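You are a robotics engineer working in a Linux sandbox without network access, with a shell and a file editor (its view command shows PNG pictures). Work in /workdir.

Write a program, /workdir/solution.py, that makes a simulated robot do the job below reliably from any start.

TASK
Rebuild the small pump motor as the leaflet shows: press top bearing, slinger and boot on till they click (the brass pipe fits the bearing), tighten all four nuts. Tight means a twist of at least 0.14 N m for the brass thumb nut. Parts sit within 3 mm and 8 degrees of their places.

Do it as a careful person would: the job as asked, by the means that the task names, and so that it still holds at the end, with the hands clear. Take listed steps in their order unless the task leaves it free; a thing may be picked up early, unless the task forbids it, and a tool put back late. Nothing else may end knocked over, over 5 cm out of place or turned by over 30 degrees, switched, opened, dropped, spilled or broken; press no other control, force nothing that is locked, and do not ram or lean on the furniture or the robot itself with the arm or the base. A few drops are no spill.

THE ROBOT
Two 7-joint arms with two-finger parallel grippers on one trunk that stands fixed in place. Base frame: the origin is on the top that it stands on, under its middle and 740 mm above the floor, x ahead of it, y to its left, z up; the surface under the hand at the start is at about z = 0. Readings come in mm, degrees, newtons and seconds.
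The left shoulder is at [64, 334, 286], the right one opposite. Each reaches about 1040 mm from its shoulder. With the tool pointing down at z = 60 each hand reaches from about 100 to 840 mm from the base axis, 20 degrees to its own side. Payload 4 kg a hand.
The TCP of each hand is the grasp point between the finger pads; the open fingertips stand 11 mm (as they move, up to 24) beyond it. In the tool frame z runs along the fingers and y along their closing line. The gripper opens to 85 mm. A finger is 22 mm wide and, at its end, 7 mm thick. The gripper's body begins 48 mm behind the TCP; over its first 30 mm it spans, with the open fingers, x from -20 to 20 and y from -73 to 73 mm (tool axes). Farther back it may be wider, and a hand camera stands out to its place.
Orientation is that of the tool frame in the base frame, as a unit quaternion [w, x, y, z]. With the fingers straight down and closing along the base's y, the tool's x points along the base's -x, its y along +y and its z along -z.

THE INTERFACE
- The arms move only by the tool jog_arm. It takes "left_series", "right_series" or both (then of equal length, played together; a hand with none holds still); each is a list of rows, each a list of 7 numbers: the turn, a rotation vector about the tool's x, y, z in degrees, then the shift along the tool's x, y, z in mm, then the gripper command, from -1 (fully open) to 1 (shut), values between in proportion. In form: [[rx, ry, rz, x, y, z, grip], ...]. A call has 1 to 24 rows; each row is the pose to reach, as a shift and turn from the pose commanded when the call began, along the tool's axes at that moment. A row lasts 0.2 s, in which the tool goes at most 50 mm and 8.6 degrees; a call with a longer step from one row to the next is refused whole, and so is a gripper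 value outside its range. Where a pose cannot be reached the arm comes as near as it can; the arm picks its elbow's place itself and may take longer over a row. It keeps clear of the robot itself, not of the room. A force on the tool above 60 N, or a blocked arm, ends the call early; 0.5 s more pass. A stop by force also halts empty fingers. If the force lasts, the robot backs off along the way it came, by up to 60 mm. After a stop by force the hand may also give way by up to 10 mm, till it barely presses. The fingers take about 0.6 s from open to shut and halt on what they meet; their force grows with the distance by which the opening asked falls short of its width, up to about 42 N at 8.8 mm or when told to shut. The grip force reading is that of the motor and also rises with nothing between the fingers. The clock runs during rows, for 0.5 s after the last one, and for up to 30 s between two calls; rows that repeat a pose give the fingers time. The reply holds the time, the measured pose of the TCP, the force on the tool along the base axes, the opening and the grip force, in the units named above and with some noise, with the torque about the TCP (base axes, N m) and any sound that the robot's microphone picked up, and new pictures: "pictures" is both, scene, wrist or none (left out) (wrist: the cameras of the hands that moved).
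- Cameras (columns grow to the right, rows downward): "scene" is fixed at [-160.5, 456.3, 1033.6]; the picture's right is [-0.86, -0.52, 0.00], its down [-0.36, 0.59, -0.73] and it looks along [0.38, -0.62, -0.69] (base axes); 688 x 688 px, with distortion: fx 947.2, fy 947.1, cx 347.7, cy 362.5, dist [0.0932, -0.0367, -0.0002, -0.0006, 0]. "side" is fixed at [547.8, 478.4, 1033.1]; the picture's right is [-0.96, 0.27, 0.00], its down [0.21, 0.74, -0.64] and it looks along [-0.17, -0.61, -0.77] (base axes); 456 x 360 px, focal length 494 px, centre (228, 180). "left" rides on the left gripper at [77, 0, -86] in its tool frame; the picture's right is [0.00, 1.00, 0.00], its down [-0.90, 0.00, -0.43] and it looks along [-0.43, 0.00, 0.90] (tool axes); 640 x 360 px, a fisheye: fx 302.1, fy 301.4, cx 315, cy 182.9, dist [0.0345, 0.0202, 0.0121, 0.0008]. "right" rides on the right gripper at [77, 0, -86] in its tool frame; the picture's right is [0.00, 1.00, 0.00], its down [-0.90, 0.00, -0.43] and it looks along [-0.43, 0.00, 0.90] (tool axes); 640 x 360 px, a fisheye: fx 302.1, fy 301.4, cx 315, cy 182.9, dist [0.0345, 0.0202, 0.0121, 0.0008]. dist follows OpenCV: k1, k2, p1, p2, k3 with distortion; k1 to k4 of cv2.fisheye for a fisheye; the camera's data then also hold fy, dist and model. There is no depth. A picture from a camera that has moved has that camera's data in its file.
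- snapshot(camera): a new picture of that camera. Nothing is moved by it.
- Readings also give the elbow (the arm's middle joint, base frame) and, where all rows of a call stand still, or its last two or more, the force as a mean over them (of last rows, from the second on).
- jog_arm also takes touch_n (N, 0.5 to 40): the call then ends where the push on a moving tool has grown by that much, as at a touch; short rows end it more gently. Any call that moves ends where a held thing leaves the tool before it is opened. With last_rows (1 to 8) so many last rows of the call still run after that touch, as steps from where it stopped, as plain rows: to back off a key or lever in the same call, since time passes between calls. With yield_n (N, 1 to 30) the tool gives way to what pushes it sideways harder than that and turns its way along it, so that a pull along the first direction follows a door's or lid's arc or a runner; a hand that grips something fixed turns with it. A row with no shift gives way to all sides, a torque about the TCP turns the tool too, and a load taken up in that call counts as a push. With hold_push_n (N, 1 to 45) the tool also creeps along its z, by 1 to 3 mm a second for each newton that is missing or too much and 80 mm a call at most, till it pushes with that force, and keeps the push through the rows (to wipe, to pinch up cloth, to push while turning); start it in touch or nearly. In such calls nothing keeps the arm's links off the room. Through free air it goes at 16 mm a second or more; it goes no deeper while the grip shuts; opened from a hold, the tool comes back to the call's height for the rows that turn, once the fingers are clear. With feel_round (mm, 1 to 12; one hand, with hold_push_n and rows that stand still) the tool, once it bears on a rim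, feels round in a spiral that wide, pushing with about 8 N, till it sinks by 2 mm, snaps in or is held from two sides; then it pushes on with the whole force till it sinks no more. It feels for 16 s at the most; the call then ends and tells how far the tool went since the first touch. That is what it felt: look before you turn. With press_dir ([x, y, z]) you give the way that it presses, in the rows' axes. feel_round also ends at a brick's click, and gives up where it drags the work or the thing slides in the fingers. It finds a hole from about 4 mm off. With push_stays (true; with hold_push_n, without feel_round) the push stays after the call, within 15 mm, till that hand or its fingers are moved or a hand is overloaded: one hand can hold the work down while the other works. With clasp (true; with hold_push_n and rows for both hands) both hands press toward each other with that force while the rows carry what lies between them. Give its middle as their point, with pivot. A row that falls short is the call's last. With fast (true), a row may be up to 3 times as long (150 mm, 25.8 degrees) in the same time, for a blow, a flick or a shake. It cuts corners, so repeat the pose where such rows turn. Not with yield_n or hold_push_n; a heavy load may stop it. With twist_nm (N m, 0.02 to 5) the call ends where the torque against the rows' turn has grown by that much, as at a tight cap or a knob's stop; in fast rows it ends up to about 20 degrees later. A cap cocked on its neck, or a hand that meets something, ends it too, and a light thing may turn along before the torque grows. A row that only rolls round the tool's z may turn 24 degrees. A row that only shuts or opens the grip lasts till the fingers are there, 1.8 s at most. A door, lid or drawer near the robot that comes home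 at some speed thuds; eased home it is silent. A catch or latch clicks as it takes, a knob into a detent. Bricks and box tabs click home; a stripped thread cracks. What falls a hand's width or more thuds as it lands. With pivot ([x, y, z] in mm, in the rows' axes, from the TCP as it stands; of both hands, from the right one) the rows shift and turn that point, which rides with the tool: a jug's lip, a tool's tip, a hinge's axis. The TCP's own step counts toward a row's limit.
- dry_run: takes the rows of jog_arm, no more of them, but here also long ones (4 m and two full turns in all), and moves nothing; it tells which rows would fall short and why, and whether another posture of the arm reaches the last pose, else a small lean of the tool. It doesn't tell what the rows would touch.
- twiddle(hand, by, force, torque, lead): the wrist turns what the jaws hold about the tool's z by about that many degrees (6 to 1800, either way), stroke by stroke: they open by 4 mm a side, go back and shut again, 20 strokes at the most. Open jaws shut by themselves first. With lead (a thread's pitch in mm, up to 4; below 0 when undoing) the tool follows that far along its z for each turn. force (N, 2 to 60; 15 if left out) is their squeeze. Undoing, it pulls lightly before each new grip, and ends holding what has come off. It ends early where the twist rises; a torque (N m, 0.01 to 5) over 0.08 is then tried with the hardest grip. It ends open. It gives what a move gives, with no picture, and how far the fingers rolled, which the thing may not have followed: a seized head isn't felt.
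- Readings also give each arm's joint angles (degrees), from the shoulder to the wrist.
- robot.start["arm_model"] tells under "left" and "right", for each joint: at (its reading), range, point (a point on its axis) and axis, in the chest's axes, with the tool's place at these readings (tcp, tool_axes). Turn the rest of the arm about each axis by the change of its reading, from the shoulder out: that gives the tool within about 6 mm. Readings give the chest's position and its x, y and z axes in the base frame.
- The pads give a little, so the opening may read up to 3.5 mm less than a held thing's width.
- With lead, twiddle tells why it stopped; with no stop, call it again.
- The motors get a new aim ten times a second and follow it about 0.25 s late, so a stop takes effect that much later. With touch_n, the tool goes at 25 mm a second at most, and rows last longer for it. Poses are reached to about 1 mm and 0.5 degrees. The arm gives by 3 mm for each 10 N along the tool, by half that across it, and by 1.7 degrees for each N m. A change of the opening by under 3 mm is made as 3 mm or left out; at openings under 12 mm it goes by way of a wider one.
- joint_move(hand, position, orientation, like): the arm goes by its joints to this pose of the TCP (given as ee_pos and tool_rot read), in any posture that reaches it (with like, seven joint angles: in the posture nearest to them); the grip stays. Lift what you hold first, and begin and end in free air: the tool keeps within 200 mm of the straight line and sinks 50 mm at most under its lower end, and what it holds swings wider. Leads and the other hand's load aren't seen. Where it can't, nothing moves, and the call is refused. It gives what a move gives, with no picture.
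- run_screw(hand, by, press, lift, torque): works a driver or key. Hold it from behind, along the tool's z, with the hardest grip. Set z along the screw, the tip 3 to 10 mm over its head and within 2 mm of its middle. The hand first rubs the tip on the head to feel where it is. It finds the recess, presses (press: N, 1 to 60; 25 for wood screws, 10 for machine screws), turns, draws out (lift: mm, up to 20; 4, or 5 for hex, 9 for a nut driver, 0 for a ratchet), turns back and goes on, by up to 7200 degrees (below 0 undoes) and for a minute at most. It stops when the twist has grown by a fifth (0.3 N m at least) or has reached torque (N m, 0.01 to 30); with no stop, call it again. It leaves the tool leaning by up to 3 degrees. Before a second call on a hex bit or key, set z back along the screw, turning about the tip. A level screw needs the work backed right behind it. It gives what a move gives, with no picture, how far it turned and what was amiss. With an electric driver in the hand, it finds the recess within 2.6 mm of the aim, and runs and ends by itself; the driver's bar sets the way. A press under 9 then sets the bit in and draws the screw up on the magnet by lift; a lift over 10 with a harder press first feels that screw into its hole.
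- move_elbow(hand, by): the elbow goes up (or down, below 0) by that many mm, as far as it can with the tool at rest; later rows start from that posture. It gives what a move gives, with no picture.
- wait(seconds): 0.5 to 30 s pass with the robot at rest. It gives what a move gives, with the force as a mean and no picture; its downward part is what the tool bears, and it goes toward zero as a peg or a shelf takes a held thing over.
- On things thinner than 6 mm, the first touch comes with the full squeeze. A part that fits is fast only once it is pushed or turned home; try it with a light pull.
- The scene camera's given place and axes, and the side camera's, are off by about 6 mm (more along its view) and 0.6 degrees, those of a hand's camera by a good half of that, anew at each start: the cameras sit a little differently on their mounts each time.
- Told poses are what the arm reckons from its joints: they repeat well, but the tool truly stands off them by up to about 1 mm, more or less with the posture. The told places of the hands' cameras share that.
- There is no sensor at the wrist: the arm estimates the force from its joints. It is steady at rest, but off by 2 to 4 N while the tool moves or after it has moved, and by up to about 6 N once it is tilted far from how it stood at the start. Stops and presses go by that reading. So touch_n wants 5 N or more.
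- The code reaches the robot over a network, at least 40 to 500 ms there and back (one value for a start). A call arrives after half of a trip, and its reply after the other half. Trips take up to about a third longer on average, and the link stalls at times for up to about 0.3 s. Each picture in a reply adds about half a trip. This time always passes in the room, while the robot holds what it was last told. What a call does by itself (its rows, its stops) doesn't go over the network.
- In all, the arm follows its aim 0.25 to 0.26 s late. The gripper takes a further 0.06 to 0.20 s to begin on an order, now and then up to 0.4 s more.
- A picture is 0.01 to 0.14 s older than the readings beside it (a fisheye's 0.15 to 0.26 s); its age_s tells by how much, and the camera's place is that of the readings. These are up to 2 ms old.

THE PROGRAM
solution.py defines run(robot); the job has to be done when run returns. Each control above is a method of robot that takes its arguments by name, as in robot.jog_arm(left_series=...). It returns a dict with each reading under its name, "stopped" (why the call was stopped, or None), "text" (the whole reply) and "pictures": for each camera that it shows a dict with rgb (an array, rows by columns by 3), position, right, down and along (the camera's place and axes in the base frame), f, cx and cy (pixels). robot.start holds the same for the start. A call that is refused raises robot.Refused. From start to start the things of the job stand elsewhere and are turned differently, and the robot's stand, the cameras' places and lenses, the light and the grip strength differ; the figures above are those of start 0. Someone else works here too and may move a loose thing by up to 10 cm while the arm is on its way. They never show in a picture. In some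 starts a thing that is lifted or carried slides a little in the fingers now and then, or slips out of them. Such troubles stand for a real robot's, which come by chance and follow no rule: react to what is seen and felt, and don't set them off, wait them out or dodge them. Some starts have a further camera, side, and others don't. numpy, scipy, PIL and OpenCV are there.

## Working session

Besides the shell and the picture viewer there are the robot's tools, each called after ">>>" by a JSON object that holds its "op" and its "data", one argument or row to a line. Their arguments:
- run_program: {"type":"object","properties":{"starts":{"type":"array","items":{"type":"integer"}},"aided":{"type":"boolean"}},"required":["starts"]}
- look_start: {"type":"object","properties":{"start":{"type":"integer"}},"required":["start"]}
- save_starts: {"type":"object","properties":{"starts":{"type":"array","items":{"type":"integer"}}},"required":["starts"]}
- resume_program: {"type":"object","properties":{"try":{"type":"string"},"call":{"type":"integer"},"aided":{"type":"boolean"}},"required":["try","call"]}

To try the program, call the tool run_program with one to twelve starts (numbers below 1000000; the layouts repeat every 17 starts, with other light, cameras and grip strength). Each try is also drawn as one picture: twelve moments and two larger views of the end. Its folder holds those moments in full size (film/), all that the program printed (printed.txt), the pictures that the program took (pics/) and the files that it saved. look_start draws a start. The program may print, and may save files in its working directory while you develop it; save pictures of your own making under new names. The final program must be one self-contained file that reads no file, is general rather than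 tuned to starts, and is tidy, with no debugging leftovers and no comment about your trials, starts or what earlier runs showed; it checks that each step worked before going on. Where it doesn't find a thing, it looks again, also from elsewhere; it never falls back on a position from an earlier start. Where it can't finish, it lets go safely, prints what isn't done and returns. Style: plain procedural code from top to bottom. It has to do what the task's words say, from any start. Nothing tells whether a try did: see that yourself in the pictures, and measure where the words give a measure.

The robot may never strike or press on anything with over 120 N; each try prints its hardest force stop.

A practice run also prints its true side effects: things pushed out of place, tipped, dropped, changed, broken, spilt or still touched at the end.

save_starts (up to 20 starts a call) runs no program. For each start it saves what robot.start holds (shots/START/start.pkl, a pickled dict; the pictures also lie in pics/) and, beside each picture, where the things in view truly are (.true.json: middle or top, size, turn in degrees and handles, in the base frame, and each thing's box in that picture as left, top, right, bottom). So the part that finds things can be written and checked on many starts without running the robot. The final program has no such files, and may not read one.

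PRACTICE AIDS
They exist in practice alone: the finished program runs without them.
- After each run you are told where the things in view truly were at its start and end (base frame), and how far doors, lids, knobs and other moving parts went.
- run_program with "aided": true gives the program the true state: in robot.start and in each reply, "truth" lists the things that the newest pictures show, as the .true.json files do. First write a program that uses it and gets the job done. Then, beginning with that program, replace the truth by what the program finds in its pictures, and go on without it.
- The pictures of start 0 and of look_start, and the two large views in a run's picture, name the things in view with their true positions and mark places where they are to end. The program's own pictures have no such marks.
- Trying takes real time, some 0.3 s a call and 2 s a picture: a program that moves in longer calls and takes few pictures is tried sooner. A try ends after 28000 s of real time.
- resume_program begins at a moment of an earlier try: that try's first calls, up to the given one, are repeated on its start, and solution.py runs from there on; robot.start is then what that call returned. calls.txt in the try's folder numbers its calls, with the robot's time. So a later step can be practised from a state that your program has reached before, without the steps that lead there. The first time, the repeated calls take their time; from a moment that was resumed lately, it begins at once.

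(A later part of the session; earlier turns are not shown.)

View /workdir/v/a.png

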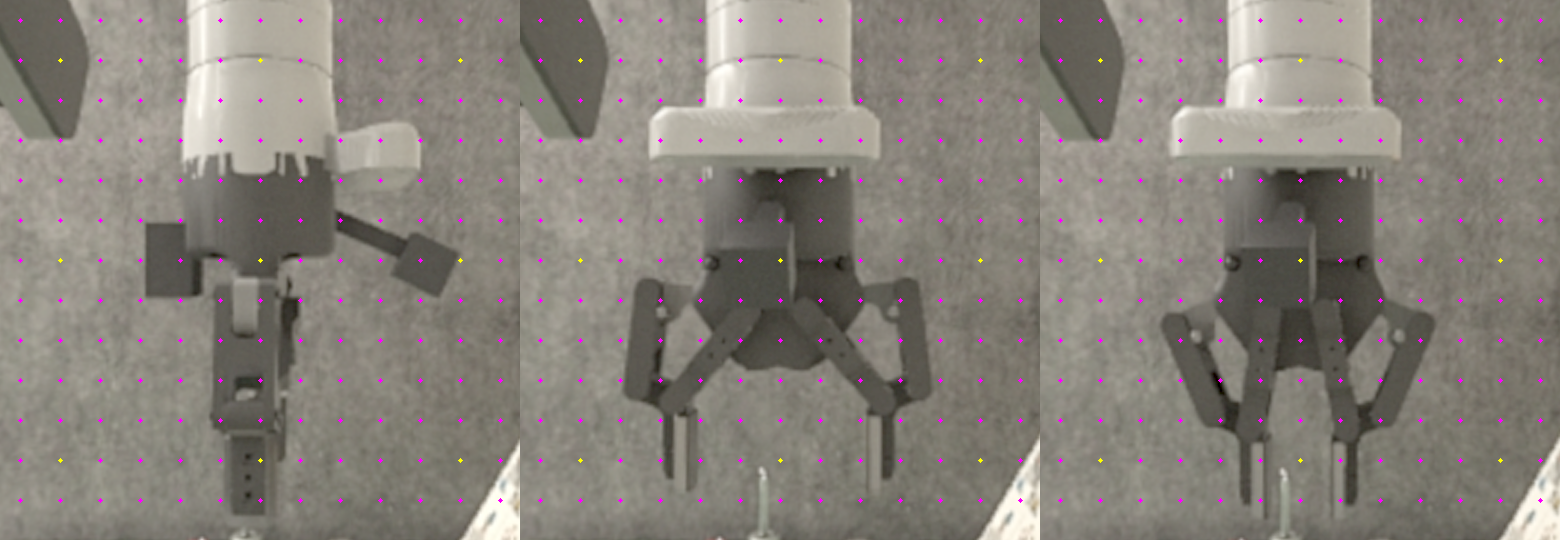

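```bash
cd /workdir
mkdir -p dev/src; cat > dev/src/10_head.py <<'EOF'
"""Rebuilds the small pump motor on its jig, in the order of the leaflet.

The right hand does the work and finds everything with its own camera; the left hand is parked.
Lengths are in mm and angles in degrees. A hand pose is [x, y, z, heading, lean]: the heading is
the direction in which the hand's camera sticks out, the lean tips the wrist toward that side.
"""
import math
from types import SimpleNamespace

import cv2
import numpy as np
from scipy.spatial.transform import Rotation

# What is known about the robot and the bench while the program runs.
S = SimpleNamespace()

EOF
cat > dev/src/20_geom.py <<'EOF'

# ---------------------------------------------------------------- geometry and cameras

def wrap(angle, period=360):
    return (angle + period / 2) % period - period / 2


def unit(angle):
    return np.array([math.cos(math.radians(angle)), math.sin(math.radians(angle))])


def bearing_of(v):
    return math.degrees(math.atan2(v[1], v[0]))


def turn_about(axis, angle):
    x, y, z = axis
    k = np.array([[0, -z, y], [z, 0, -x], [-y, x, 0]])
    return np.eye(3) + math.sin(math.radians(angle)) * k + (1 - math.cos(math.radians(angle))) * k @ k


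def spin(angle):
    return turn_about((0, 0, 1), angle)


def tool_axes(heading, lean):
    return spin(heading) @ turn_about((0, 1, 0), lean) @ np.diag([1., -1, -1])


def disc_grid(radius, step):
    g = np.arange(-round(radius / step), round(radius / step) + 1) * step
    points = np.stack(np.meshgrid(g, g, [0.]), -1).reshape(-1, 3)
    return points[np.linalg.norm(points, axis=1) <= radius + 1e-6]


def project(cam, points):
    """The pixels at which points of the base frame show."""
    v = (np.asarray(points, float) - cam.eye) @ cam.axes.T
    k, r = cam.dist, np.hypot(v[..., 0], v[..., 1]) + 1e-9
    if cam.fisheye:
        t = np.minimum(np.arctan2(r, v[..., 2]), 1.5)
        t2 = t * t
        t = t * (1 + t2 * (k[0] + t2 * (k[1] + t2 * (k[2] + t2 * k[3]))))
    else:
        t = r / np.maximum(v[..., 2], 1e-3)
        t2 = np.minimum(t * t, 1)
        t = t * (1 + t2 * (k[0] + t2 * k[1]))
    return cam.centre + cam.focal * v[..., :2] * (t / r)[..., None]


def sample(image, pixels):
    """The image at these pixels; zero outside of it."""
    flat = np.asarray(pixels, np.float32).reshape(-1, 2)
    padded = np.zeros((-(-len(flat) // 256) * 256 or 256, 2), np.float32)
    padded[:len(flat)] = flat
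    values = cv2.remap(image, padded.reshape(-1, 256, 2), None, cv2.INTER_LINEAR)
    return values.reshape(len(padded), -1)[:len(flat)].reshape(pixels.shape[:-1] + image.shape[2:])


def mounted(cam, mount):
    """The camera with its mount's error (a shift and a turn in its own axes) taken out."""
    out = SimpleNamespace(**vars(cam))
    out.eye = cam.told_eye + mount[:3] @ cam.told_axes
    out.axes = Rotation.from_rotvec(mount[3:6], degrees=True).as_matrix() @ cam.told_axes
    return out


def read_picture(picture):
    """A picture with its camera, its edge directions and its colours relative to the green mat."""
    u, _, vt = np.linalg.svd(np.array([picture['right'], picture['down'], picture['along']], float))
    cam = SimpleNamespace(
        told_eye=np.array(picture['position'], float), told_axes=u @ vt,
        focal=np.array([picture['f'], picture.get('fy', picture['f'])]),
        centre=np.array([picture['cx'], picture['cy']]), dist=picture.get('dist') or [0] * 5,
        fisheye=picture.get('model') == 'fisheye',
        image=cv2.GaussianBlur(np.asarray(picture['rgb'], np.float32), (0, 0), 0.6))
    cam.rgb = picture['rgb']  #DBG
    cam.clear = np.zeros(cam.image.shape[:2], np.float32)
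    cam.clear[3:-3, 3:-3] = 1
    dx, dy = (cv2.Sobel(cam.image, -1, a, 1 - a, scale=1 / 8) for a in (1, 0))
    cam.tensor = np.dstack([(dx * dx).sum(2), (dx * dy).sum(2), (dy * dy).sum(2)])
    logs = np.log(cam.image + 4)
    tone = np.dstack([logs[..., 1], logs[..., 0] - logs[..., 1], logs[..., 2] - logs[..., 1]])
    some = tone[::3, ::3].reshape(-1, 3)
    green = some[(some[:, 1] + some[:, 2] < -0.2) & (some[:, 1:].max(1) < -0.02) & (some[:, 0] > 3.8)]
    cam.tone = tone - (np.median(green, 0) if len(green) > 200 else np.float32([4.9, -0.16, -0.14]))
    return mounted(cam, np.zeros(6))

EOF
cat > dev/src/30_edges.py <<'EOF'

# ---------------------------------------------------------------- fitting outlines to edges

def circle(x, y, z, r, count=None):
    """Points on a level circle, each followed by its tangent."""
    count = count or int(np.clip(4 * r, 20, 64))
    a = (np.arange(count) + 0.5) * 2 * np.pi / count
    return np.stack([x + r * np.cos(a), y + r * np.sin(a), z + 0 * a, -np.sin(a), np.cos(a), 0 * a], 1)


def segment(a, b, count):
    a, b = np.array(a, float), np.array(b, float)
    along = a + (b - a) * (np.arange(count)[:, None] + 0.5) / count
    return np.hstack([along, np.tile((b - a) / np.linalg.norm(b - a), (count, 1))])


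def flanks(x, y, r, z0, z1, eye):
    """The two upright lines that bound a cylinder as it is seen from the eye."""
    d = eye[:2] - [x, y]
    if np.linalg.norm(d) < r + 20:
        return np.zeros((0, 6))
    half = math.degrees(math.acos(r / np.linalg.norm(d)))
    feet = [[x, y] + r * unit(bearing_of(d) + side * half) for side in (1, -1)]
    return np.vstack([segment([*p, z0], [*p, z1], max(1, int((z1 - z0) / 3))) for p in feet])


def placed(edges, origin, axes):
    return np.hstack([edges[:, :3] @ axes.T + origin, edges[:, 3:] @ axes.T])


def hidden(points, eye, tubes, slack=0.35):
    """Which points lie behind tubes (inner radius, outer radius, foot, top) about the z axis."""
    d, out = eye - points, np.zeros(len(points), bool)
    d[:, 2] = np.maximum(d[:, 2], 1e-3)
    nearest = -(points[:, :2] * d[:, :2]).sum(1) / ((d[:, :2] ** 2).sum(1) + 1e-9)
    for inner, outer, z0, z1 in tubes:
        t0 = np.maximum((z0 + slack - points[:, 2]) / d[:, 2], 0)
        t1 = np.minimum((z1 - slack - points[:, 2]) / d[:, 2], 1)
        r = [np.linalg.norm(points[:, :2] + t[:, None] * d[:, :2], axis=1)
             for t in (t0, t1, np.clip(nearest, t0, np.maximum(t0, t1)))]
        out |= (t1 > t0) & (r[2] < outer - slack) & (np.maximum(r[0], r[1]) > (inner + slack if inner else -1))
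    return out


def in_view(cam, edges):
    return edges[sample(cam.clear, project(cam, edges[:, :3])) > 0.9]


def pixels_and_normals(cam, edges):
    pixels = project(cam, edges[:, :3])
    t = project(cam, edges[:, :3] + 0.1 * edges[:, 3:]) - pixels
    t /= np.linalg.norm(t, axis=1, keepdims=True) + 1e-9
    return pixels, np.stack([t[:, 1], -t[:, 0]], 1)


def edge_score(cam, edges, shifts):
    """For each shift of the outline, how well it lies on edges of its own direction (up to 1)."""
    if not len(edges):
        return np.zeros(len(shifts))
    pixels, n = pixels_and_normals(cam, edges)
    slope = np.stack([project(cam, edges[:, :3] + e) - pixels for e in np.eye(3)], -1)
    t = sample(cam.tensor, pixels + np.einsum('pij,sj->spi', slope, shifts))
    across = t[..., 0] * n[:, 0] ** 2 + 2 * t[..., 1] * n[:, 0] * n[:, 1] + t[..., 2] * n[:, 1] ** 2
    g = np.sqrt(np.maximum(across, 0)) - np.sqrt(np.maximum(t[..., 0] + t[..., 2] - across, 0))
    return (g / (np.abs(g) + 12)).mean(1)


def nearest_edges(cam, pixels, normals, reach):
    """The strongest edge near each pixel along its normal: where it lies, and its weight."""
    s = np.arange(-math.ceil(2 * reach) - 3, math.ceil(2 * reach) + 4) * 0.5
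    tangents = np.stack([-normals[:, 1], normals[:, 0]], 1)
    profile = sum(sample(cam.image, (pixels + k * tangents)[:, None] + s[:, None] * normals[:, None])
                  for k in (-1, 0, 1)) / 3
    g, s = np.linalg.norm(profile[:, 3:] - profile[:, :-3], axis=2), s[2:-3] + 0.25
    peaks = g[:, 1:-1] * (g[:, 1:-1] >= np.maximum(g[:, :-2], g[:, 2:]))
    i, rows = np.argmax(peaks * np.exp(-0.5 * (1.5 * s / reach) ** 2), 1), np.arange(len(g))
    a, b, c = g[rows, i], g[rows, i + 1], g[rows, i + 2]
    offset = s[i] + 0.25 * np.clip((a - c) / np.minimum(a - 2 * b + c, -1e-6), -1, 1)
    return pixels + offset[:, None] * normals, np.clip((peaks[rows, i] - 4) / 16, 0, 1)


def fit_edges(model, start, spread, reaches=(2.5, 2, 1.5), prior=None):
    """Fits model(x), a list of (camera, outline), to the pictures.

    Returns x and the share of the outline that lies on an edge.
    """
    x, spread = np.array(start, float), np.array(spread, float)
    prior = x.copy() if prior is None else np.array(prior, float)
    if sum(len(edges) for _, edges in model(x)) < 8:
        return x, 0.
    for reach in reaches:
        found = []
        for cam, edges in model(x):
            pixels, normals = pixels_and_normals(cam, edges)
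            found.append((normals, *nearest_edges(cam, pixels, normals, reach)))

        def misfit(x):
            return np.concatenate([((project(cam, edges[:, :3]) - at) * normals).sum(1)
                                   for (cam, edges), (normals, at, _) in zip(model(x), found)])

        strength, r0 = np.concatenate([f[2] for f in found]), misfit(x)
        slope = np.stack([(misfit(x + 0.01 * e) - r0) / 0.01 for e in np.eye(len(x))], 1)
        step = np.zeros(len(x))
        for k in range(6):
            w = strength / (1 + ((r0 + slope @ step) / max(0.4, reach / (2 + k))) ** 2)
            normal = slope.T @ (w[:, None] * slope) + np.diag(spread ** -2)
            step = -np.linalg.solve(normal, slope.T @ (w * r0) + (x - prior) / spread ** 2)
        x = x + step
    S.dbg = (model(x), found, np.sqrt(np.diag(np.linalg.inv(normal))))  #DBG
    return x, float(np.mean((np.abs(r0 + slope @ step) < 0.7) & (strength > 0.2)))

EOF
cat > dev/src/35_jig.py <<'EOF'

# ---------------------------------------------------------------- the jig

def jig_outline(eye):
    """The edges of the bare jig that show from the eye, in the jig's frame."""
    edges = [segment((x, -45, 8), (x, 45, 8), 24) for x in (-64.1, -52.5)]
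    edges += [circle(0, 0, 26.9, 15.25), circle(0, 0, 26.9, 19.6)]
    if eye[0] < 65:
        edges.append(segment((65.1, -58, 8), (65.1, 58, 8), 24))
    for side in (1, -1):
        edges.append(segment((-64, 45.1 * side, 8), (-52.5, 45.1 * side, 8), 5))
        edges += [circle(58 * end, 54 * side, 11.1, 3.85, 10) for end in (1, -1)]
        if eye[1] * side < 62:
            edges.append(segment((-60, 61.8 * side, 8), (60, 61.8 * side, 8), 24))
    edges += [stud_outline(x, y, 70, eye) for x, y in STUDS]
    return np.vstack(edges)


def stud_outline(x, y, foot, eye):
    tip = circle(x, y, STUD_TOP, 2.35, 16)
    away = (tip[:, :2] - [x, y]) @ unit(bearing_of([x, y] - eye[:2])) > 0.3
    return np.vstack([tip[away], flanks(x, y, 2.35, foot, STUD_TOP - 1, eye)])


def rough_jig(cams):
    """Looks for a blue square with a grey middle in green surroundings. Returns its place or None."""
    x, y = np.meshgrid(np.arange(100, 700, 3.), np.arange(-600, 400, 3.), indexing='ij')
    a, b = np.meshgrid(np.arange(-90, 91, 3.), np.arange(-90, 91, 3.))
    r, m = np.hypot(a, b), np.maximum(abs(a), abs(b))
    score = 0
    for cam in cams:
        pixels = project(cam, np.dstack([x, y, 0 * x + 8]))
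        tone, seen = sample(cam.tone, pixels), sample(cam.clear, pixels)
        blue = seen * (tone[..., 2] > 0.25) * (tone[..., 2] - tone[..., 1] > 0.35)
        green = seen * (np.abs(tone[..., 1:]).max(2) < 0.1)
        score = score + cv2.filter2D(blue, -1, ((m < 60) & (r > 44)) * 1. - (r < 38) - (m > 70))
        score = score + cv2.filter2D(green, -1, (m > 70) * 0.15 - (m < 60) * 0.5)
    best = np.unravel_index(score.argmax(), score.shape)
    log('rough jig', x[best], y[best], score[best])
    return np.array([x[best], y[best]]) if score[best] > 500 else None


def calibrate(cams, rough):
    """Fits the camera's mount and the jig's pose to views of the jig. Returns them and the fit's quality."""
    origin, shifts, outlines, found = np.array([*rough, 0]), disc_grid(22, 1), [], []
    for cam in cams:
        flat = jig_outline(cam.eye - origin)
        flat = flat[flat[:, 2] < 12]
        yaws = [np.median([f[1] for f in found])] if found else np.arange(-9, 10, 1.5)
        scores = np.array([edge_score(cam, in_view(cam, placed(flat, origin, spin(a))), shifts) for a in yaws])
        i, j = np.unravel_index(scores.argmax(), scores.shape)
        found.append((origin + shifts[j], yaws[i]))
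    slope = np.vstack([np.hstack([np.eye(2), -cam.told_axes[:, :2].T]) for cam in cams])
    guess = np.linalg.solve(slope.T @ slope + np.diag([0, 0, 0.01, 0.01, 0.01]),
                            slope.T @ np.concatenate([f[0][:2] for f in found]))
    origin, axes = np.array([*guess[:2], 0]), spin(found[0][1])
    for cam in cams:
        cam = mounted(cam, np.array([*guess[2:], 0, 0, 0]))
        edges = in_view(cam, placed(jig_outline((cam.eye - origin) @ axes), origin, axes))
        outlines.append(placed(edges, -origin @ axes, axes.T))

    def model(x):
        return [(mounted(cam, x[:6]), placed(edges, x[6:9], spin(x[9]))) for cam, edges in zip(cams, outlines)]

    start = np.array([*guess[2:], 0, 0, 0, *origin, found[0][1]])
    x, quality = fit_edges(model, start, [4, 4, 4, 0.4, 0.4, 0.4, 9, 9, 0.3, 3], (4, 3, 2.5, 2, 1.5, 1.5),
                           prior=np.r_[np.zeros(6), start[6:]])
    log('calibration', x, quality)
    return x[:6], x[6:9], x[9], quality

EOF
cat > dev/src/15_parts.py <<'EOF'
# The jig, in its own frame: x points away from its label, z up from the bench.
STUDS = [(35.35, 35.35), (35.35, -35.35), (-35.35, -35.35), (-35.35, 35.35)]
STUD_TOP = 128.8
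CUP = (0., 80.3)

EOF
cat > dev/v.py <<'EOF'
# offline loader: exec(open('dev/v.py').read())
import pickle,glob,json,sys,time
for _f in sorted(glob.glob('/workdir/dev/src/*.py')):
    if 'dbg' not in _f: exec(compile(open(_f).read(),_f,'exec'))
np.set_printoptions(suppress=True,precision=2,linewidth=170)
QUIET=False
def log(*a):
    if not QUIET: print(*a)
def load(p): return pickle.load(open(p,'rb'))
def grid(ims,n,path='v/a.png'):
    h=max(i.shape[0] for i in ims); w=max(i.shape[1] for i in ims)
    ims=[cv2.copyMakeBorder(np.ascontiguousarray(i),0,h-i.shape[0],0,w-i.shape[1],0) for i in ims]
    while len(ims)%n: ims.append(ims[0]*0)
    cv2.imwrite(path,np.vstack([np.hstack(ims[i:i+n]) for i in range(0,len(ims),n)])[...,::-1])
def truth(s): return json.load(open(f'/workdir/shots/{s%17}/pics/000_scene.true.json'))['things']
def crop(cam,centre,half,px=300,edges=None,found=None,gamma=0.7):
    u=project(cam,np.array(centre,float)); k=px/(2*half*302/np.linalg.norm(np.array(centre)-cam.eye))
    M=np.array([[-k,0,px/2+k*u[0]],[0,-k,px/2+k*u[1]]])
    im=cv2.warpAffine((255*(cam.rgb/255.)**gamma).astype(np.uint8),M,(px,px),flags=cv2.INTER_CUBIC)
    if edges is not None:
        for i,p in enumerate(project(cam,edges[:,:3])):
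            good=found is None or (np.linalg.norm(p-found[1][i])<0.7 and found[2][i]>0.2)
            cv2.circle(im,tuple(np.round(M@[*p,1]).astype(int).tolist()),1 if px>=250 else 0,(255,0,255) if good else (0,255,255),-1)
    return im
def show(i,centre,half,px=300):
    cam,edges=S.dbg[0][i]; return crop(cam,centre,half,px,edges,S.dbg[1][i])
EOF
cat > dev/t8.py <<'EOF'
exec(open('dev/v.py').read())
out={}
for s in (0,3,4,7,9,12,13,14,15):
    V=load(f'runs/007_start{s}/views.pkl'); st=load(f'shots/{s}/start.pkl')
    QUIET=True; t=time.time()
    J=rough_jig([read_picture(p) for p in st['pictures'].values()])
    cams=[read_picture(v) for v in V if v['tag']=='calib']
    m,o,yaw,q=calibrate(cams,J); out[s]=(m,o,yaw)
    print(s,J,m,o,round(yaw,2),round(q,2),'%.1fs'%(time.time()-t),end=' | ')
    for cam in cams+[read_picture(v) for v in V if v['tag']=='survey'][:1]:
        cam=mounted(cam,m); E=jig_outline(cam.eye-o)
        x,q=fit_edges(lambda x:[(cam,placed(E,x[:3],spin(x[3])))],[*o,yaw],[2,2,2,2]); print((x[:3]-o).round(1),end='')
    print()
print(S.dbg[2])
pickle.dump(out,open('dev/cal007.pkl','wb'))
EOF
python3 dev/t8.py
```

```text
Traceback (most recent call last):
  File "/workdir/dev/t8.py", line 6, in <module>
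    J=rough_jig([read_picture(p) for p in st['pictures'].values()])
                 ~~~~~~~~~~~~^^^
  File "/workdir/dev/src/20_geom.py", line 74, in read_picture
    centre=np.array([picture['cx'], picture['cy']]), dist=picture.get('dist') or [0] * 5,
                                                          ^^^^^^^^^^^^^^^^^^^^^^^^^^^^^^
ValueError: The truth value of an array with more than one element is ambiguous. Use a.any() or a.all()
```

```bash
cd /workdir; sed -i "s/dist=picture.get('dist') or \[0\] \* 5/dist=picture.get('dist', [0] * 5)/" dev/src/20_geom.py; python3 dev/t8.py
```

```text
0 [ 385. -231.] [-1.07 -1.84 -0.01  0.2  -0.24 -0.12] [ 379.87 -231.3     0.  ] -0.31 0.79 0.3s | [0.  0.  0.1][-0.1 -0.  -0.5][-0.   0.1  0.1][-0.  -0.2 -0.1][0.1 0.4 0.1]
3 [382.  66.] [ 2.46 -1.14 -0.02  0.1  -0.41 -0.18] [379.67  67.03  -0.  ] 0.08 0.77 0.3s | [0.  0.1 0. ][-0.1 -0.  -0.1][-0.  -0.  -0.2][-0.   0.1  0.1][ 0.4 -0.1  1. ]
4 [ 382. -234.] [ 3.35  0.59  4.03  0.03 -0.4  -0.14] [ 380.43 -231.19    0.02] -0.22 0.76 0.3s | [0.1 0.  0.1][ 0.1 -0.   0.2][-0.1  0.1 -0.1][-0.  -0.1  0.1][-0.6  0.1 -0.7]
7 [ 382. -228.] [ 4.69  0.36  5.51  0.07 -0.    0.06] [ 379.49 -233.13    0.03] -0.28 0.75 0.3s | [ 0.   0.1 -0.5][-0.2 -0.1 -0.8][-0.   0.2  0.3][-0.   0.   0.3][-0.2  0.1 -0.2]
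9 [385.  72.] [-0.48 -0.2   1.19  0.11 -0.03 -0.06] [380.3   67.12   0.01] -0.39 0.74 0.3s | [-0.1  0.1 -0.3][ 0.1 -0.1  0.2][ 0.1  0.1 -0.1][ 0.  -0.1  0.3][0.  0.2 1.1]
12 [ 379. -231.] [ 1.2  -0.75  6.02 -0.   -0.36 -0.15] [ 379.72 -231.14    0.03] -0.31 0.75 0.3s | [ 0.  0. -0.][ 0.   0.1 -0.4][-0.   0.1  0. ][-0.1 -0.1 -0.1][-0.1  0.1 -0.2]
13 [334.  69.] [ 0.77  2.06  1.21  0.04 -0.3  -0.18] [330.19  68.54   0.  ] 0.28 0.75 0.3s | [-0.  -0.2 -0.4][0.3 0.  0.5][-0.1 -0.   0.1][0.  0.1 0.2][ 0.5 -0.   0.4]
14 [ 334. -282.] [ 1.21  0.58 -8.91  0.07  0.12  0.1 ] [ 329.06 -282.65   -0.05] -0.11 0.8 0.3s | [-0.1  0.1  0.1][0.1 0.  0.3][ 0.   0.1 -0.4][-0.1 -0.1 -0.1][-0.   0.3  0.1]
15 [ 325. -282.] [ 2.73  3.17 11.04 -0.05 -0.03 -0.  ] [ 329.19 -281.99    0.05] -0.08 0.77 0.3s | [-0.   0.  -0.3][-0.  -0.2  0.1][-0.1  0.1  0.3][-0.   0.1 -0.1][-0.3 -0.2 -0.3]
[0.28 0.11 0.65 0.14]
```

```bash
cd /workdir; ls dev dev/src runs; for f in dev/src/*.py; do echo "=== $f"; cat $f; done
```

```text
dev:
base.py
cal007.pkl
e1.py
e2.py
e3.py
e4.py
e5.py
e6.py
fit0.py
fit1.py
kin.py
m0.py
src
t1.py
t2.py
t3.py
t4.py
t5.py
t6.py
t7.py
t7b.py
t8.py
u.py
v.py

dev/src:
10_head.py
15_parts.py
20_geom.py
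30_edges.py
35_jig.py

runs:
002_start0
003_start0
004_start0
005_start0
005_start13
005_start8
006_start0
007_start0
007_start12
007_start13
007_start14
007_start15
007_start3
007_start4
007_start7
007_start9
=== dev/src/10_head.py
"""Rebuilds the small pump motor on its jig, in the order of the leaflet.

The right hand does the work and finds everything with its own camera; the left hand is parked.
Lengths are in mm and angles in degrees. A hand pose is [x, y, z, heading, lean]: the heading is
the direction in which the hand's camera sticks out, the lean tips the wrist toward that side.
"""
import math
from types import SimpleNamespace

import cv2
import numpy as np
from scipy.spatial.transform import Rotation

# What is known about the robot and the bench while the program runs.
S = SimpleNamespace()

=== dev/src/15_parts.py
# The jig, in its own frame: x points away from its label, z up from the bench.
STUDS = [(35.35, 35.35), (35.35, -35.35), (-35.35, -35.35), (-35.35, 35.35)]
STUD_TOP = 128.8
CUP = (0., 80.3)

=== dev/src/20_geom.py

# ---------------------------------------------------------------- geometry and cameras

def wrap(angle, period=360):
    return (angle + period / 2) % period - period / 2


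def unit(angle):
    return np.array([math.cos(math.radians(angle)), math.sin(math.radians(angle))])


def bearing_of(v):
    return math.degrees(math.atan2(v[1], v[0]))


def turn_about(axis, angle):
    x, y, z = axis
    k = np.array([[0, -z, y], [z, 0, -x], [-y, x, 0]])
    return np.eye(3) + math.sin(math.radians(angle)) * k + (1 - math.cos(math.radians(angle))) * k @ k


def spin(angle):
    return turn_about((0, 0, 1), angle)


def tool_axes(heading, lean):
    return spin(heading) @ turn_about((0, 1, 0), lean) @ np.diag([1., -1, -1])


def disc_grid(radius, step):
    g = np.arange(-round(radius / step), round(radius / step) + 1) * step
    points = np.stack(np.meshgrid(g, g, [0.]), -1).reshape(-1, 3)
    return points[np.linalg.norm(points, axis=1) <= radius + 1e-6]


def project(cam, points):
    """The pixels at which points of the base frame show."""
    v = (np.asarray(points, float) - cam.eye) @ cam.axes.T
    k, r = cam.dist, np.hypot(v[..., 0], v[..., 1]) + 1e-9
    if cam.fisheye:
        t = np.minimum(np.arctan2(r, v[..., 2]), 1.5)
        t2 = t * t
        t = t * (1 + t2 * (k[0] + t2 * (k[1] + t2 * (k[2] + t2 * k[3]))))
    else:
        t = r / np.maximum(v[..., 2], 1e-3)
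        t2 = np.minimum(t * t, 1)
        t = t * (1 + t2 * (k[0] + t2 * k[1]))
    return cam.centre + cam.focal * v[..., :2] * (t / r)[..., None]


def sample(image, pixels):
    """The image at these pixels; zero outside of it."""
    flat = np.asarray(pixels, np.float32).reshape(-1, 2)
    padded = np.zeros((-(-len(flat) // 256) * 256 or 256, 2), np.float32)
    padded[:len(flat)] = flat
    values = cv2.remap(image, padded.reshape(-1, 256, 2), None, cv2.INTER_LINEAR)
    return values.reshape(len(padded), -1)[:len(flat)].reshape(pixels.shape[:-1] + image.shape[2:])


def mounted(cam, mount):
    """The camera with its mount's error (a shift and a turn in its own axes) taken out."""
    out = SimpleNamespace(**vars(cam))
    out.eye = cam.told_eye + mount[:3] @ cam.told_axes
    out.axes = Rotation.from_rotvec(mount[3:6], degrees=True).as_matrix() @ cam.told_axes
    return out


def read_picture(picture):
    """A picture with its camera, its edge directions and its colours relative to the green mat."""
    u, _, vt = np.linalg.svd(np.array([picture['right'], picture['down'], picture['along']], float))
    cam = SimpleNamespace(
        told_eye=np.array(picture['position'], float), told_axes=u @ vt,
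        focal=np.array([picture['f'], picture.get('fy', picture['f'])]),
        centre=np.array([picture['cx'], picture['cy']]), dist=picture.get('dist', [0] * 5),
        fisheye=picture.get('model') == 'fisheye',
        image=cv2.GaussianBlur(np.asarray(picture['rgb'], np.float32), (0, 0), 0.6))
    cam.rgb = picture['rgb']  #DBG
    cam.clear = np.zeros(cam.image.shape[:2], np.float32)
    cam.clear[3:-3, 3:-3] = 1
    dx, dy = (cv2.Sobel(cam.image, -1, a, 1 - a, scale=1 / 8) for a in (1, 0))
    cam.tensor = np.dstack([(dx * dx).sum(2), (dx * dy).sum(2), (dy * dy).sum(2)])
    logs = np.log(cam.image + 4)
    tone = np.dstack([logs[..., 1], logs[..., 0] - logs[..., 1], logs[..., 2] - logs[..., 1]])
    some = tone[::3, ::3].reshape(-1, 3)
    green = some[(some[:, 1] + some[:, 2] < -0.2) & (some[:, 1:].max(1) < -0.02) & (some[:, 0] > 3.8)]
    cam.tone = tone - (np.median(green, 0) if len(green) > 200 else np.float32([4.9, -0.16, -0.14]))
    return mounted(cam, np.zeros(6))

=== dev/src/30_edges.py

# ---------------------------------------------------------------- fitting outlines to edges

def circle(x, y, z, r, count=None):
    """Points on a level circle, each followed by its tangent."""
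    count = count or int(np.clip(4 * r, 20, 64))
    a = (np.arange(count) + 0.5) * 2 * np.pi / count
    return np.stack([x + r * np.cos(a), y + r * np.sin(a), z + 0 * a, -np.sin(a), np.cos(a), 0 * a], 1)


def segment(a, b, count):
    a, b = np.array(a, float), np.array(b, float)
    along = a + (b - a) * (np.arange(count)[:, None] + 0.5) / count
    return np.hstack([along, np.tile((b - a) / np.linalg.norm(b - a), (count, 1))])


def flanks(x, y, r, z0, z1, eye):
    """The two upright lines that bound a cylinder as it is seen from the eye."""
    d = eye[:2] - [x, y]
    if np.linalg.norm(d) < r + 20:
        return np.zeros((0, 6))
    half = math.degrees(math.acos(r / np.linalg.norm(d)))
    feet = [[x, y] + r * unit(bearing_of(d) + side * half) for side in (1, -1)]
    return np.vstack([segment([*p, z0], [*p, z1], max(1, int((z1 - z0) / 3))) for p in feet])


def placed(edges, origin, axes):
    return np.hstack([edges[:, :3] @ axes.T + origin, edges[:, 3:] @ axes.T])


def hidden(points, eye, tubes, slack=0.35):
    """Which points lie behind tubes (inner radius, outer radius, foot, top) about the z axis."""
    d, out = eye - points, np.zeros(len(points), bool)
    d[:, 2] = np.maximum(d[:, 2], 1e-3)
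    nearest = -(points[:, :2] * d[:, :2]).sum(1) / ((d[:, :2] ** 2).sum(1) + 1e-9)
    for inner, outer, z0, z1 in tubes:
        t0 = np.maximum((z0 + slack - points[:, 2]) / d[:, 2], 0)
        t1 = np.minimum((z1 - slack - points[:, 2]) / d[:, 2], 1)
        r = [np.linalg.norm(points[:, :2] + t[:, None] * d[:, :2], axis=1)
             for t in (t0, t1, np.clip(nearest, t0, np.maximum(t0, t1)))]
        out |= (t1 > t0) & (r[2] < outer - slack) & (np.maximum(r[0], r[1]) > (inner + slack if inner else -1))
    return out


def in_view(cam, edges):
    return edges[sample(cam.clear, project(cam, edges[:, :3])) > 0.9]


def pixels_and_normals(cam, edges):
    pixels = project(cam, edges[:, :3])
    t = project(cam, edges[:, :3] + 0.1 * edges[:, 3:]) - pixels
    t /= np.linalg.norm(t, axis=1, keepdims=True) + 1e-9
    return pixels, np.stack([t[:, 1], -t[:, 0]], 1)


def edge_score(cam, edges, shifts):
    """For each shift of the outline, how well it lies on edges of its own direction (up to 1)."""
    if not len(edges):
        return np.zeros(len(shifts))
    pixels, n = pixels_and_normals(cam, edges)
    slope = np.stack([project(cam, edges[:, :3] + e) - pixels for e in np.eye(3)], -1)
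    t = sample(cam.tensor, pixels + np.einsum('pij,sj->spi', slope, shifts))
    across = t[..., 0] * n[:, 0] ** 2 + 2 * t[..., 1] * n[:, 0] * n[:, 1] + t[..., 2] * n[:, 1] ** 2
    g = np.sqrt(np.maximum(across, 0)) - np.sqrt(np.maximum(t[..., 0] + t[..., 2] - across, 0))
    return (g / (np.abs(g) + 12)).mean(1)


def nearest_edges(cam, pixels, normals, reach):
    """The strongest edge near each pixel along its normal: where it lies, and its weight."""
    s = np.arange(-math.ceil(2 * reach) - 3, math.ceil(2 * reach) + 4) * 0.5
    tangents = np.stack([-normals[:, 1], normals[:, 0]], 1)
    profile = sum(sample(cam.image, (pixels + k * tangents)[:, None] + s[:, None] * normals[:, None])
                  for k in (-1, 0, 1)) / 3
    g, s = np.linalg.norm(profile[:, 3:] - profile[:, :-3], axis=2), s[2:-3] + 0.25
    peaks = g[:, 1:-1] * (g[:, 1:-1] >= np.maximum(g[:, :-2], g[:, 2:]))
    i, rows = np.argmax(peaks * np.exp(-0.5 * (1.5 * s / reach) ** 2), 1), np.arange(len(g))
    a, b, c = g[rows, i], g[rows, i + 1], g[rows, i + 2]
    offset = s[i] + 0.25 * np.clip((a - c) / np.minimum(a - 2 * b + c, -1e-6), -1, 1)
    return pixels + offset[:, None] * normals, np.clip((peaks[rows, i] - 4) / 16, 0, 1)


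def fit_edges(model, start, spread, reaches=(2.5, 2, 1.5), prior=None):
    """Fits model(x), a list of (camera, outline), to the pictures.

    Returns x and the share of the outline that lies on an edge.
    """
    x, spread = np.array(start, float), np.array(spread, float)
    prior = x.copy() if prior is None else np.array(prior, float)
    if sum(len(edges) for _, edges in model(x)) < 8:
        return x, 0.
    for reach in reaches:
        found = []
        for cam, edges in model(x):
            pixels, normals = pixels_and_normals(cam, edges)
            found.append((normals, *nearest_edges(cam, pixels, normals, reach)))

        def misfit(x):
            return np.concatenate([((project(cam, edges[:, :3]) - at) * normals).sum(1)
                                   for (cam, edges), (normals, at, _) in zip(model(x), found)])

        strength, r0 = np.concatenate([f[2] for f in found]), misfit(x)
        slope = np.stack([(misfit(x + 0.01 * e) - r0) / 0.01 for e in np.eye(len(x))], 1)
        step = np.zeros(len(x))
        for k in range(6):
            w = strength / (1 + ((r0 + slope @ step) / max(0.4, reach / (2 + k))) ** 2)
            normal = slope.T @ (w[:, None] * slope) + np.diag(spread ** -2)
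            step = -np.linalg.solve(normal, slope.T @ (w * r0) + (x - prior) / spread ** 2)
        x = x + step
    S.dbg = (model(x), found, np.sqrt(np.diag(np.linalg.inv(normal))))  #DBG
    return x, float(np.mean((np.abs(r0 + slope @ step) < 0.7) & (strength > 0.2)))

=== dev/src/35_jig.py

# ---------------------------------------------------------------- the jig

def jig_outline(eye):
    """The edges of the bare jig that show from the eye, in the jig's frame."""
    edges = [segment((x, -45, 8), (x, 45, 8), 24) for x in (-64.1, -52.5)]
    edges += [circle(0, 0, 26.9, 15.25), circle(0, 0, 26.9, 19.6)]
    if eye[0] < 65:
        edges.append(segment((65.1, -58, 8), (65.1, 58, 8), 24))
    for side in (1, -1):
        edges.append(segment((-64, 45.1 * side, 8), (-52.5, 45.1 * side, 8), 5))
        edges += [circle(58 * end, 54 * side, 11.1, 3.85, 10) for end in (1, -1)]
        if eye[1] * side < 62:
            edges.append(segment((-60, 61.8 * side, 8), (60, 61.8 * side, 8), 24))
    edges += [stud_outline(x, y, 70, eye) for x, y in STUDS]
    return np.vstack(edges)


def stud_outline(x, y, foot, eye):
    tip = circle(x, y, STUD_TOP, 2.35, 16)
    away = (tip[:, :2] - [x, y]) @ unit(bearing_of([x, y] - eye[:2])) > 0.3
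    return np.vstack([tip[away], flanks(x, y, 2.35, foot, STUD_TOP - 1, eye)])


def rough_jig(cams):
    """Looks for a blue square with a grey middle in green surroundings. Returns its place or None."""
    x, y = np.meshgrid(np.arange(100, 700, 3.), np.arange(-600, 400, 3.), indexing='ij')
    a, b = np.meshgrid(np.arange(-90, 91, 3.), np.arange(-90, 91, 3.))
    r, m = np.hypot(a, b), np.maximum(abs(a), abs(b))
    score = 0
    for cam in cams:
        pixels = project(cam, np.dstack([x, y, 0 * x + 8]))
        tone, seen = sample(cam.tone, pixels), sample(cam.clear, pixels)
        blue = seen * (tone[..., 2] > 0.25) * (tone[..., 2] - tone[..., 1] > 0.35)
        green = seen * (np.abs(tone[..., 1:]).max(2) < 0.1)
        score = score + cv2.filter2D(blue, -1, ((m < 60) & (r > 44)) * 1. - (r < 38) - (m > 70))
        score = score + cv2.filter2D(green, -1, (m > 70) * 0.15 - (m < 60) * 0.5)
    best = np.unravel_index(score.argmax(), score.shape)
    log('rough jig', x[best], y[best], score[best])
    return np.array([x[best], y[best]]) if score[best] > 500 else None


def calibrate(cams, rough):
    """Fits the camera's mount and the jig's pose to views of the jig. Returns them and the fit's quality."""
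    origin, shifts, outlines, found = np.array([*rough, 0]), disc_grid(22, 1), [], []
    for cam in cams:
        flat = jig_outline(cam.eye - origin)
        flat = flat[flat[:, 2] < 12]
        yaws = [np.median([f[1] for f in found])] if found else np.arange(-9, 10, 1.5)
        scores = np.array([edge_score(cam, in_view(cam, placed(flat, origin, spin(a))), shifts) for a in yaws])
        i, j = np.unravel_index(scores.argmax(), scores.shape)
        found.append((origin + shifts[j], yaws[i]))
    slope = np.vstack([np.hstack([np.eye(2), -cam.told_axes[:, :2].T]) for cam in cams])
    guess = np.linalg.solve(slope.T @ slope + np.diag([0, 0, 0.01, 0.01, 0.01]),
                            slope.T @ np.concatenate([f[0][:2] for f in found]))
    origin, axes = np.array([*guess[:2], 0]), spin(found[0][1])
    for cam in cams:
        cam = mounted(cam, np.array([*guess[2:], 0, 0, 0]))
        edges = in_view(cam, placed(jig_outline((cam.eye - origin) @ axes), origin, axes))
        outlines.append(placed(edges, -origin @ axes, axes.T))

    def model(x):
        return [(mounted(cam, x[:6]), placed(edges, x[6:9], spin(x[9]))) for cam, edges in zip(cams, outlines)]

    start = np.array([*guess[2:], 0, 0, 0, *origin, found[0][1]])
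    x, quality = fit_edges(model, start, [4, 4, 4, 0.4, 0.4, 0.4, 9, 9, 0.3, 3], (4, 3, 2.5, 2, 1.5, 1.5),
                           prior=np.r_[np.zeros(6), start[6:]])
    log('calibration', x, quality)
    return x[:6], x[6:9], x[9], quality
```

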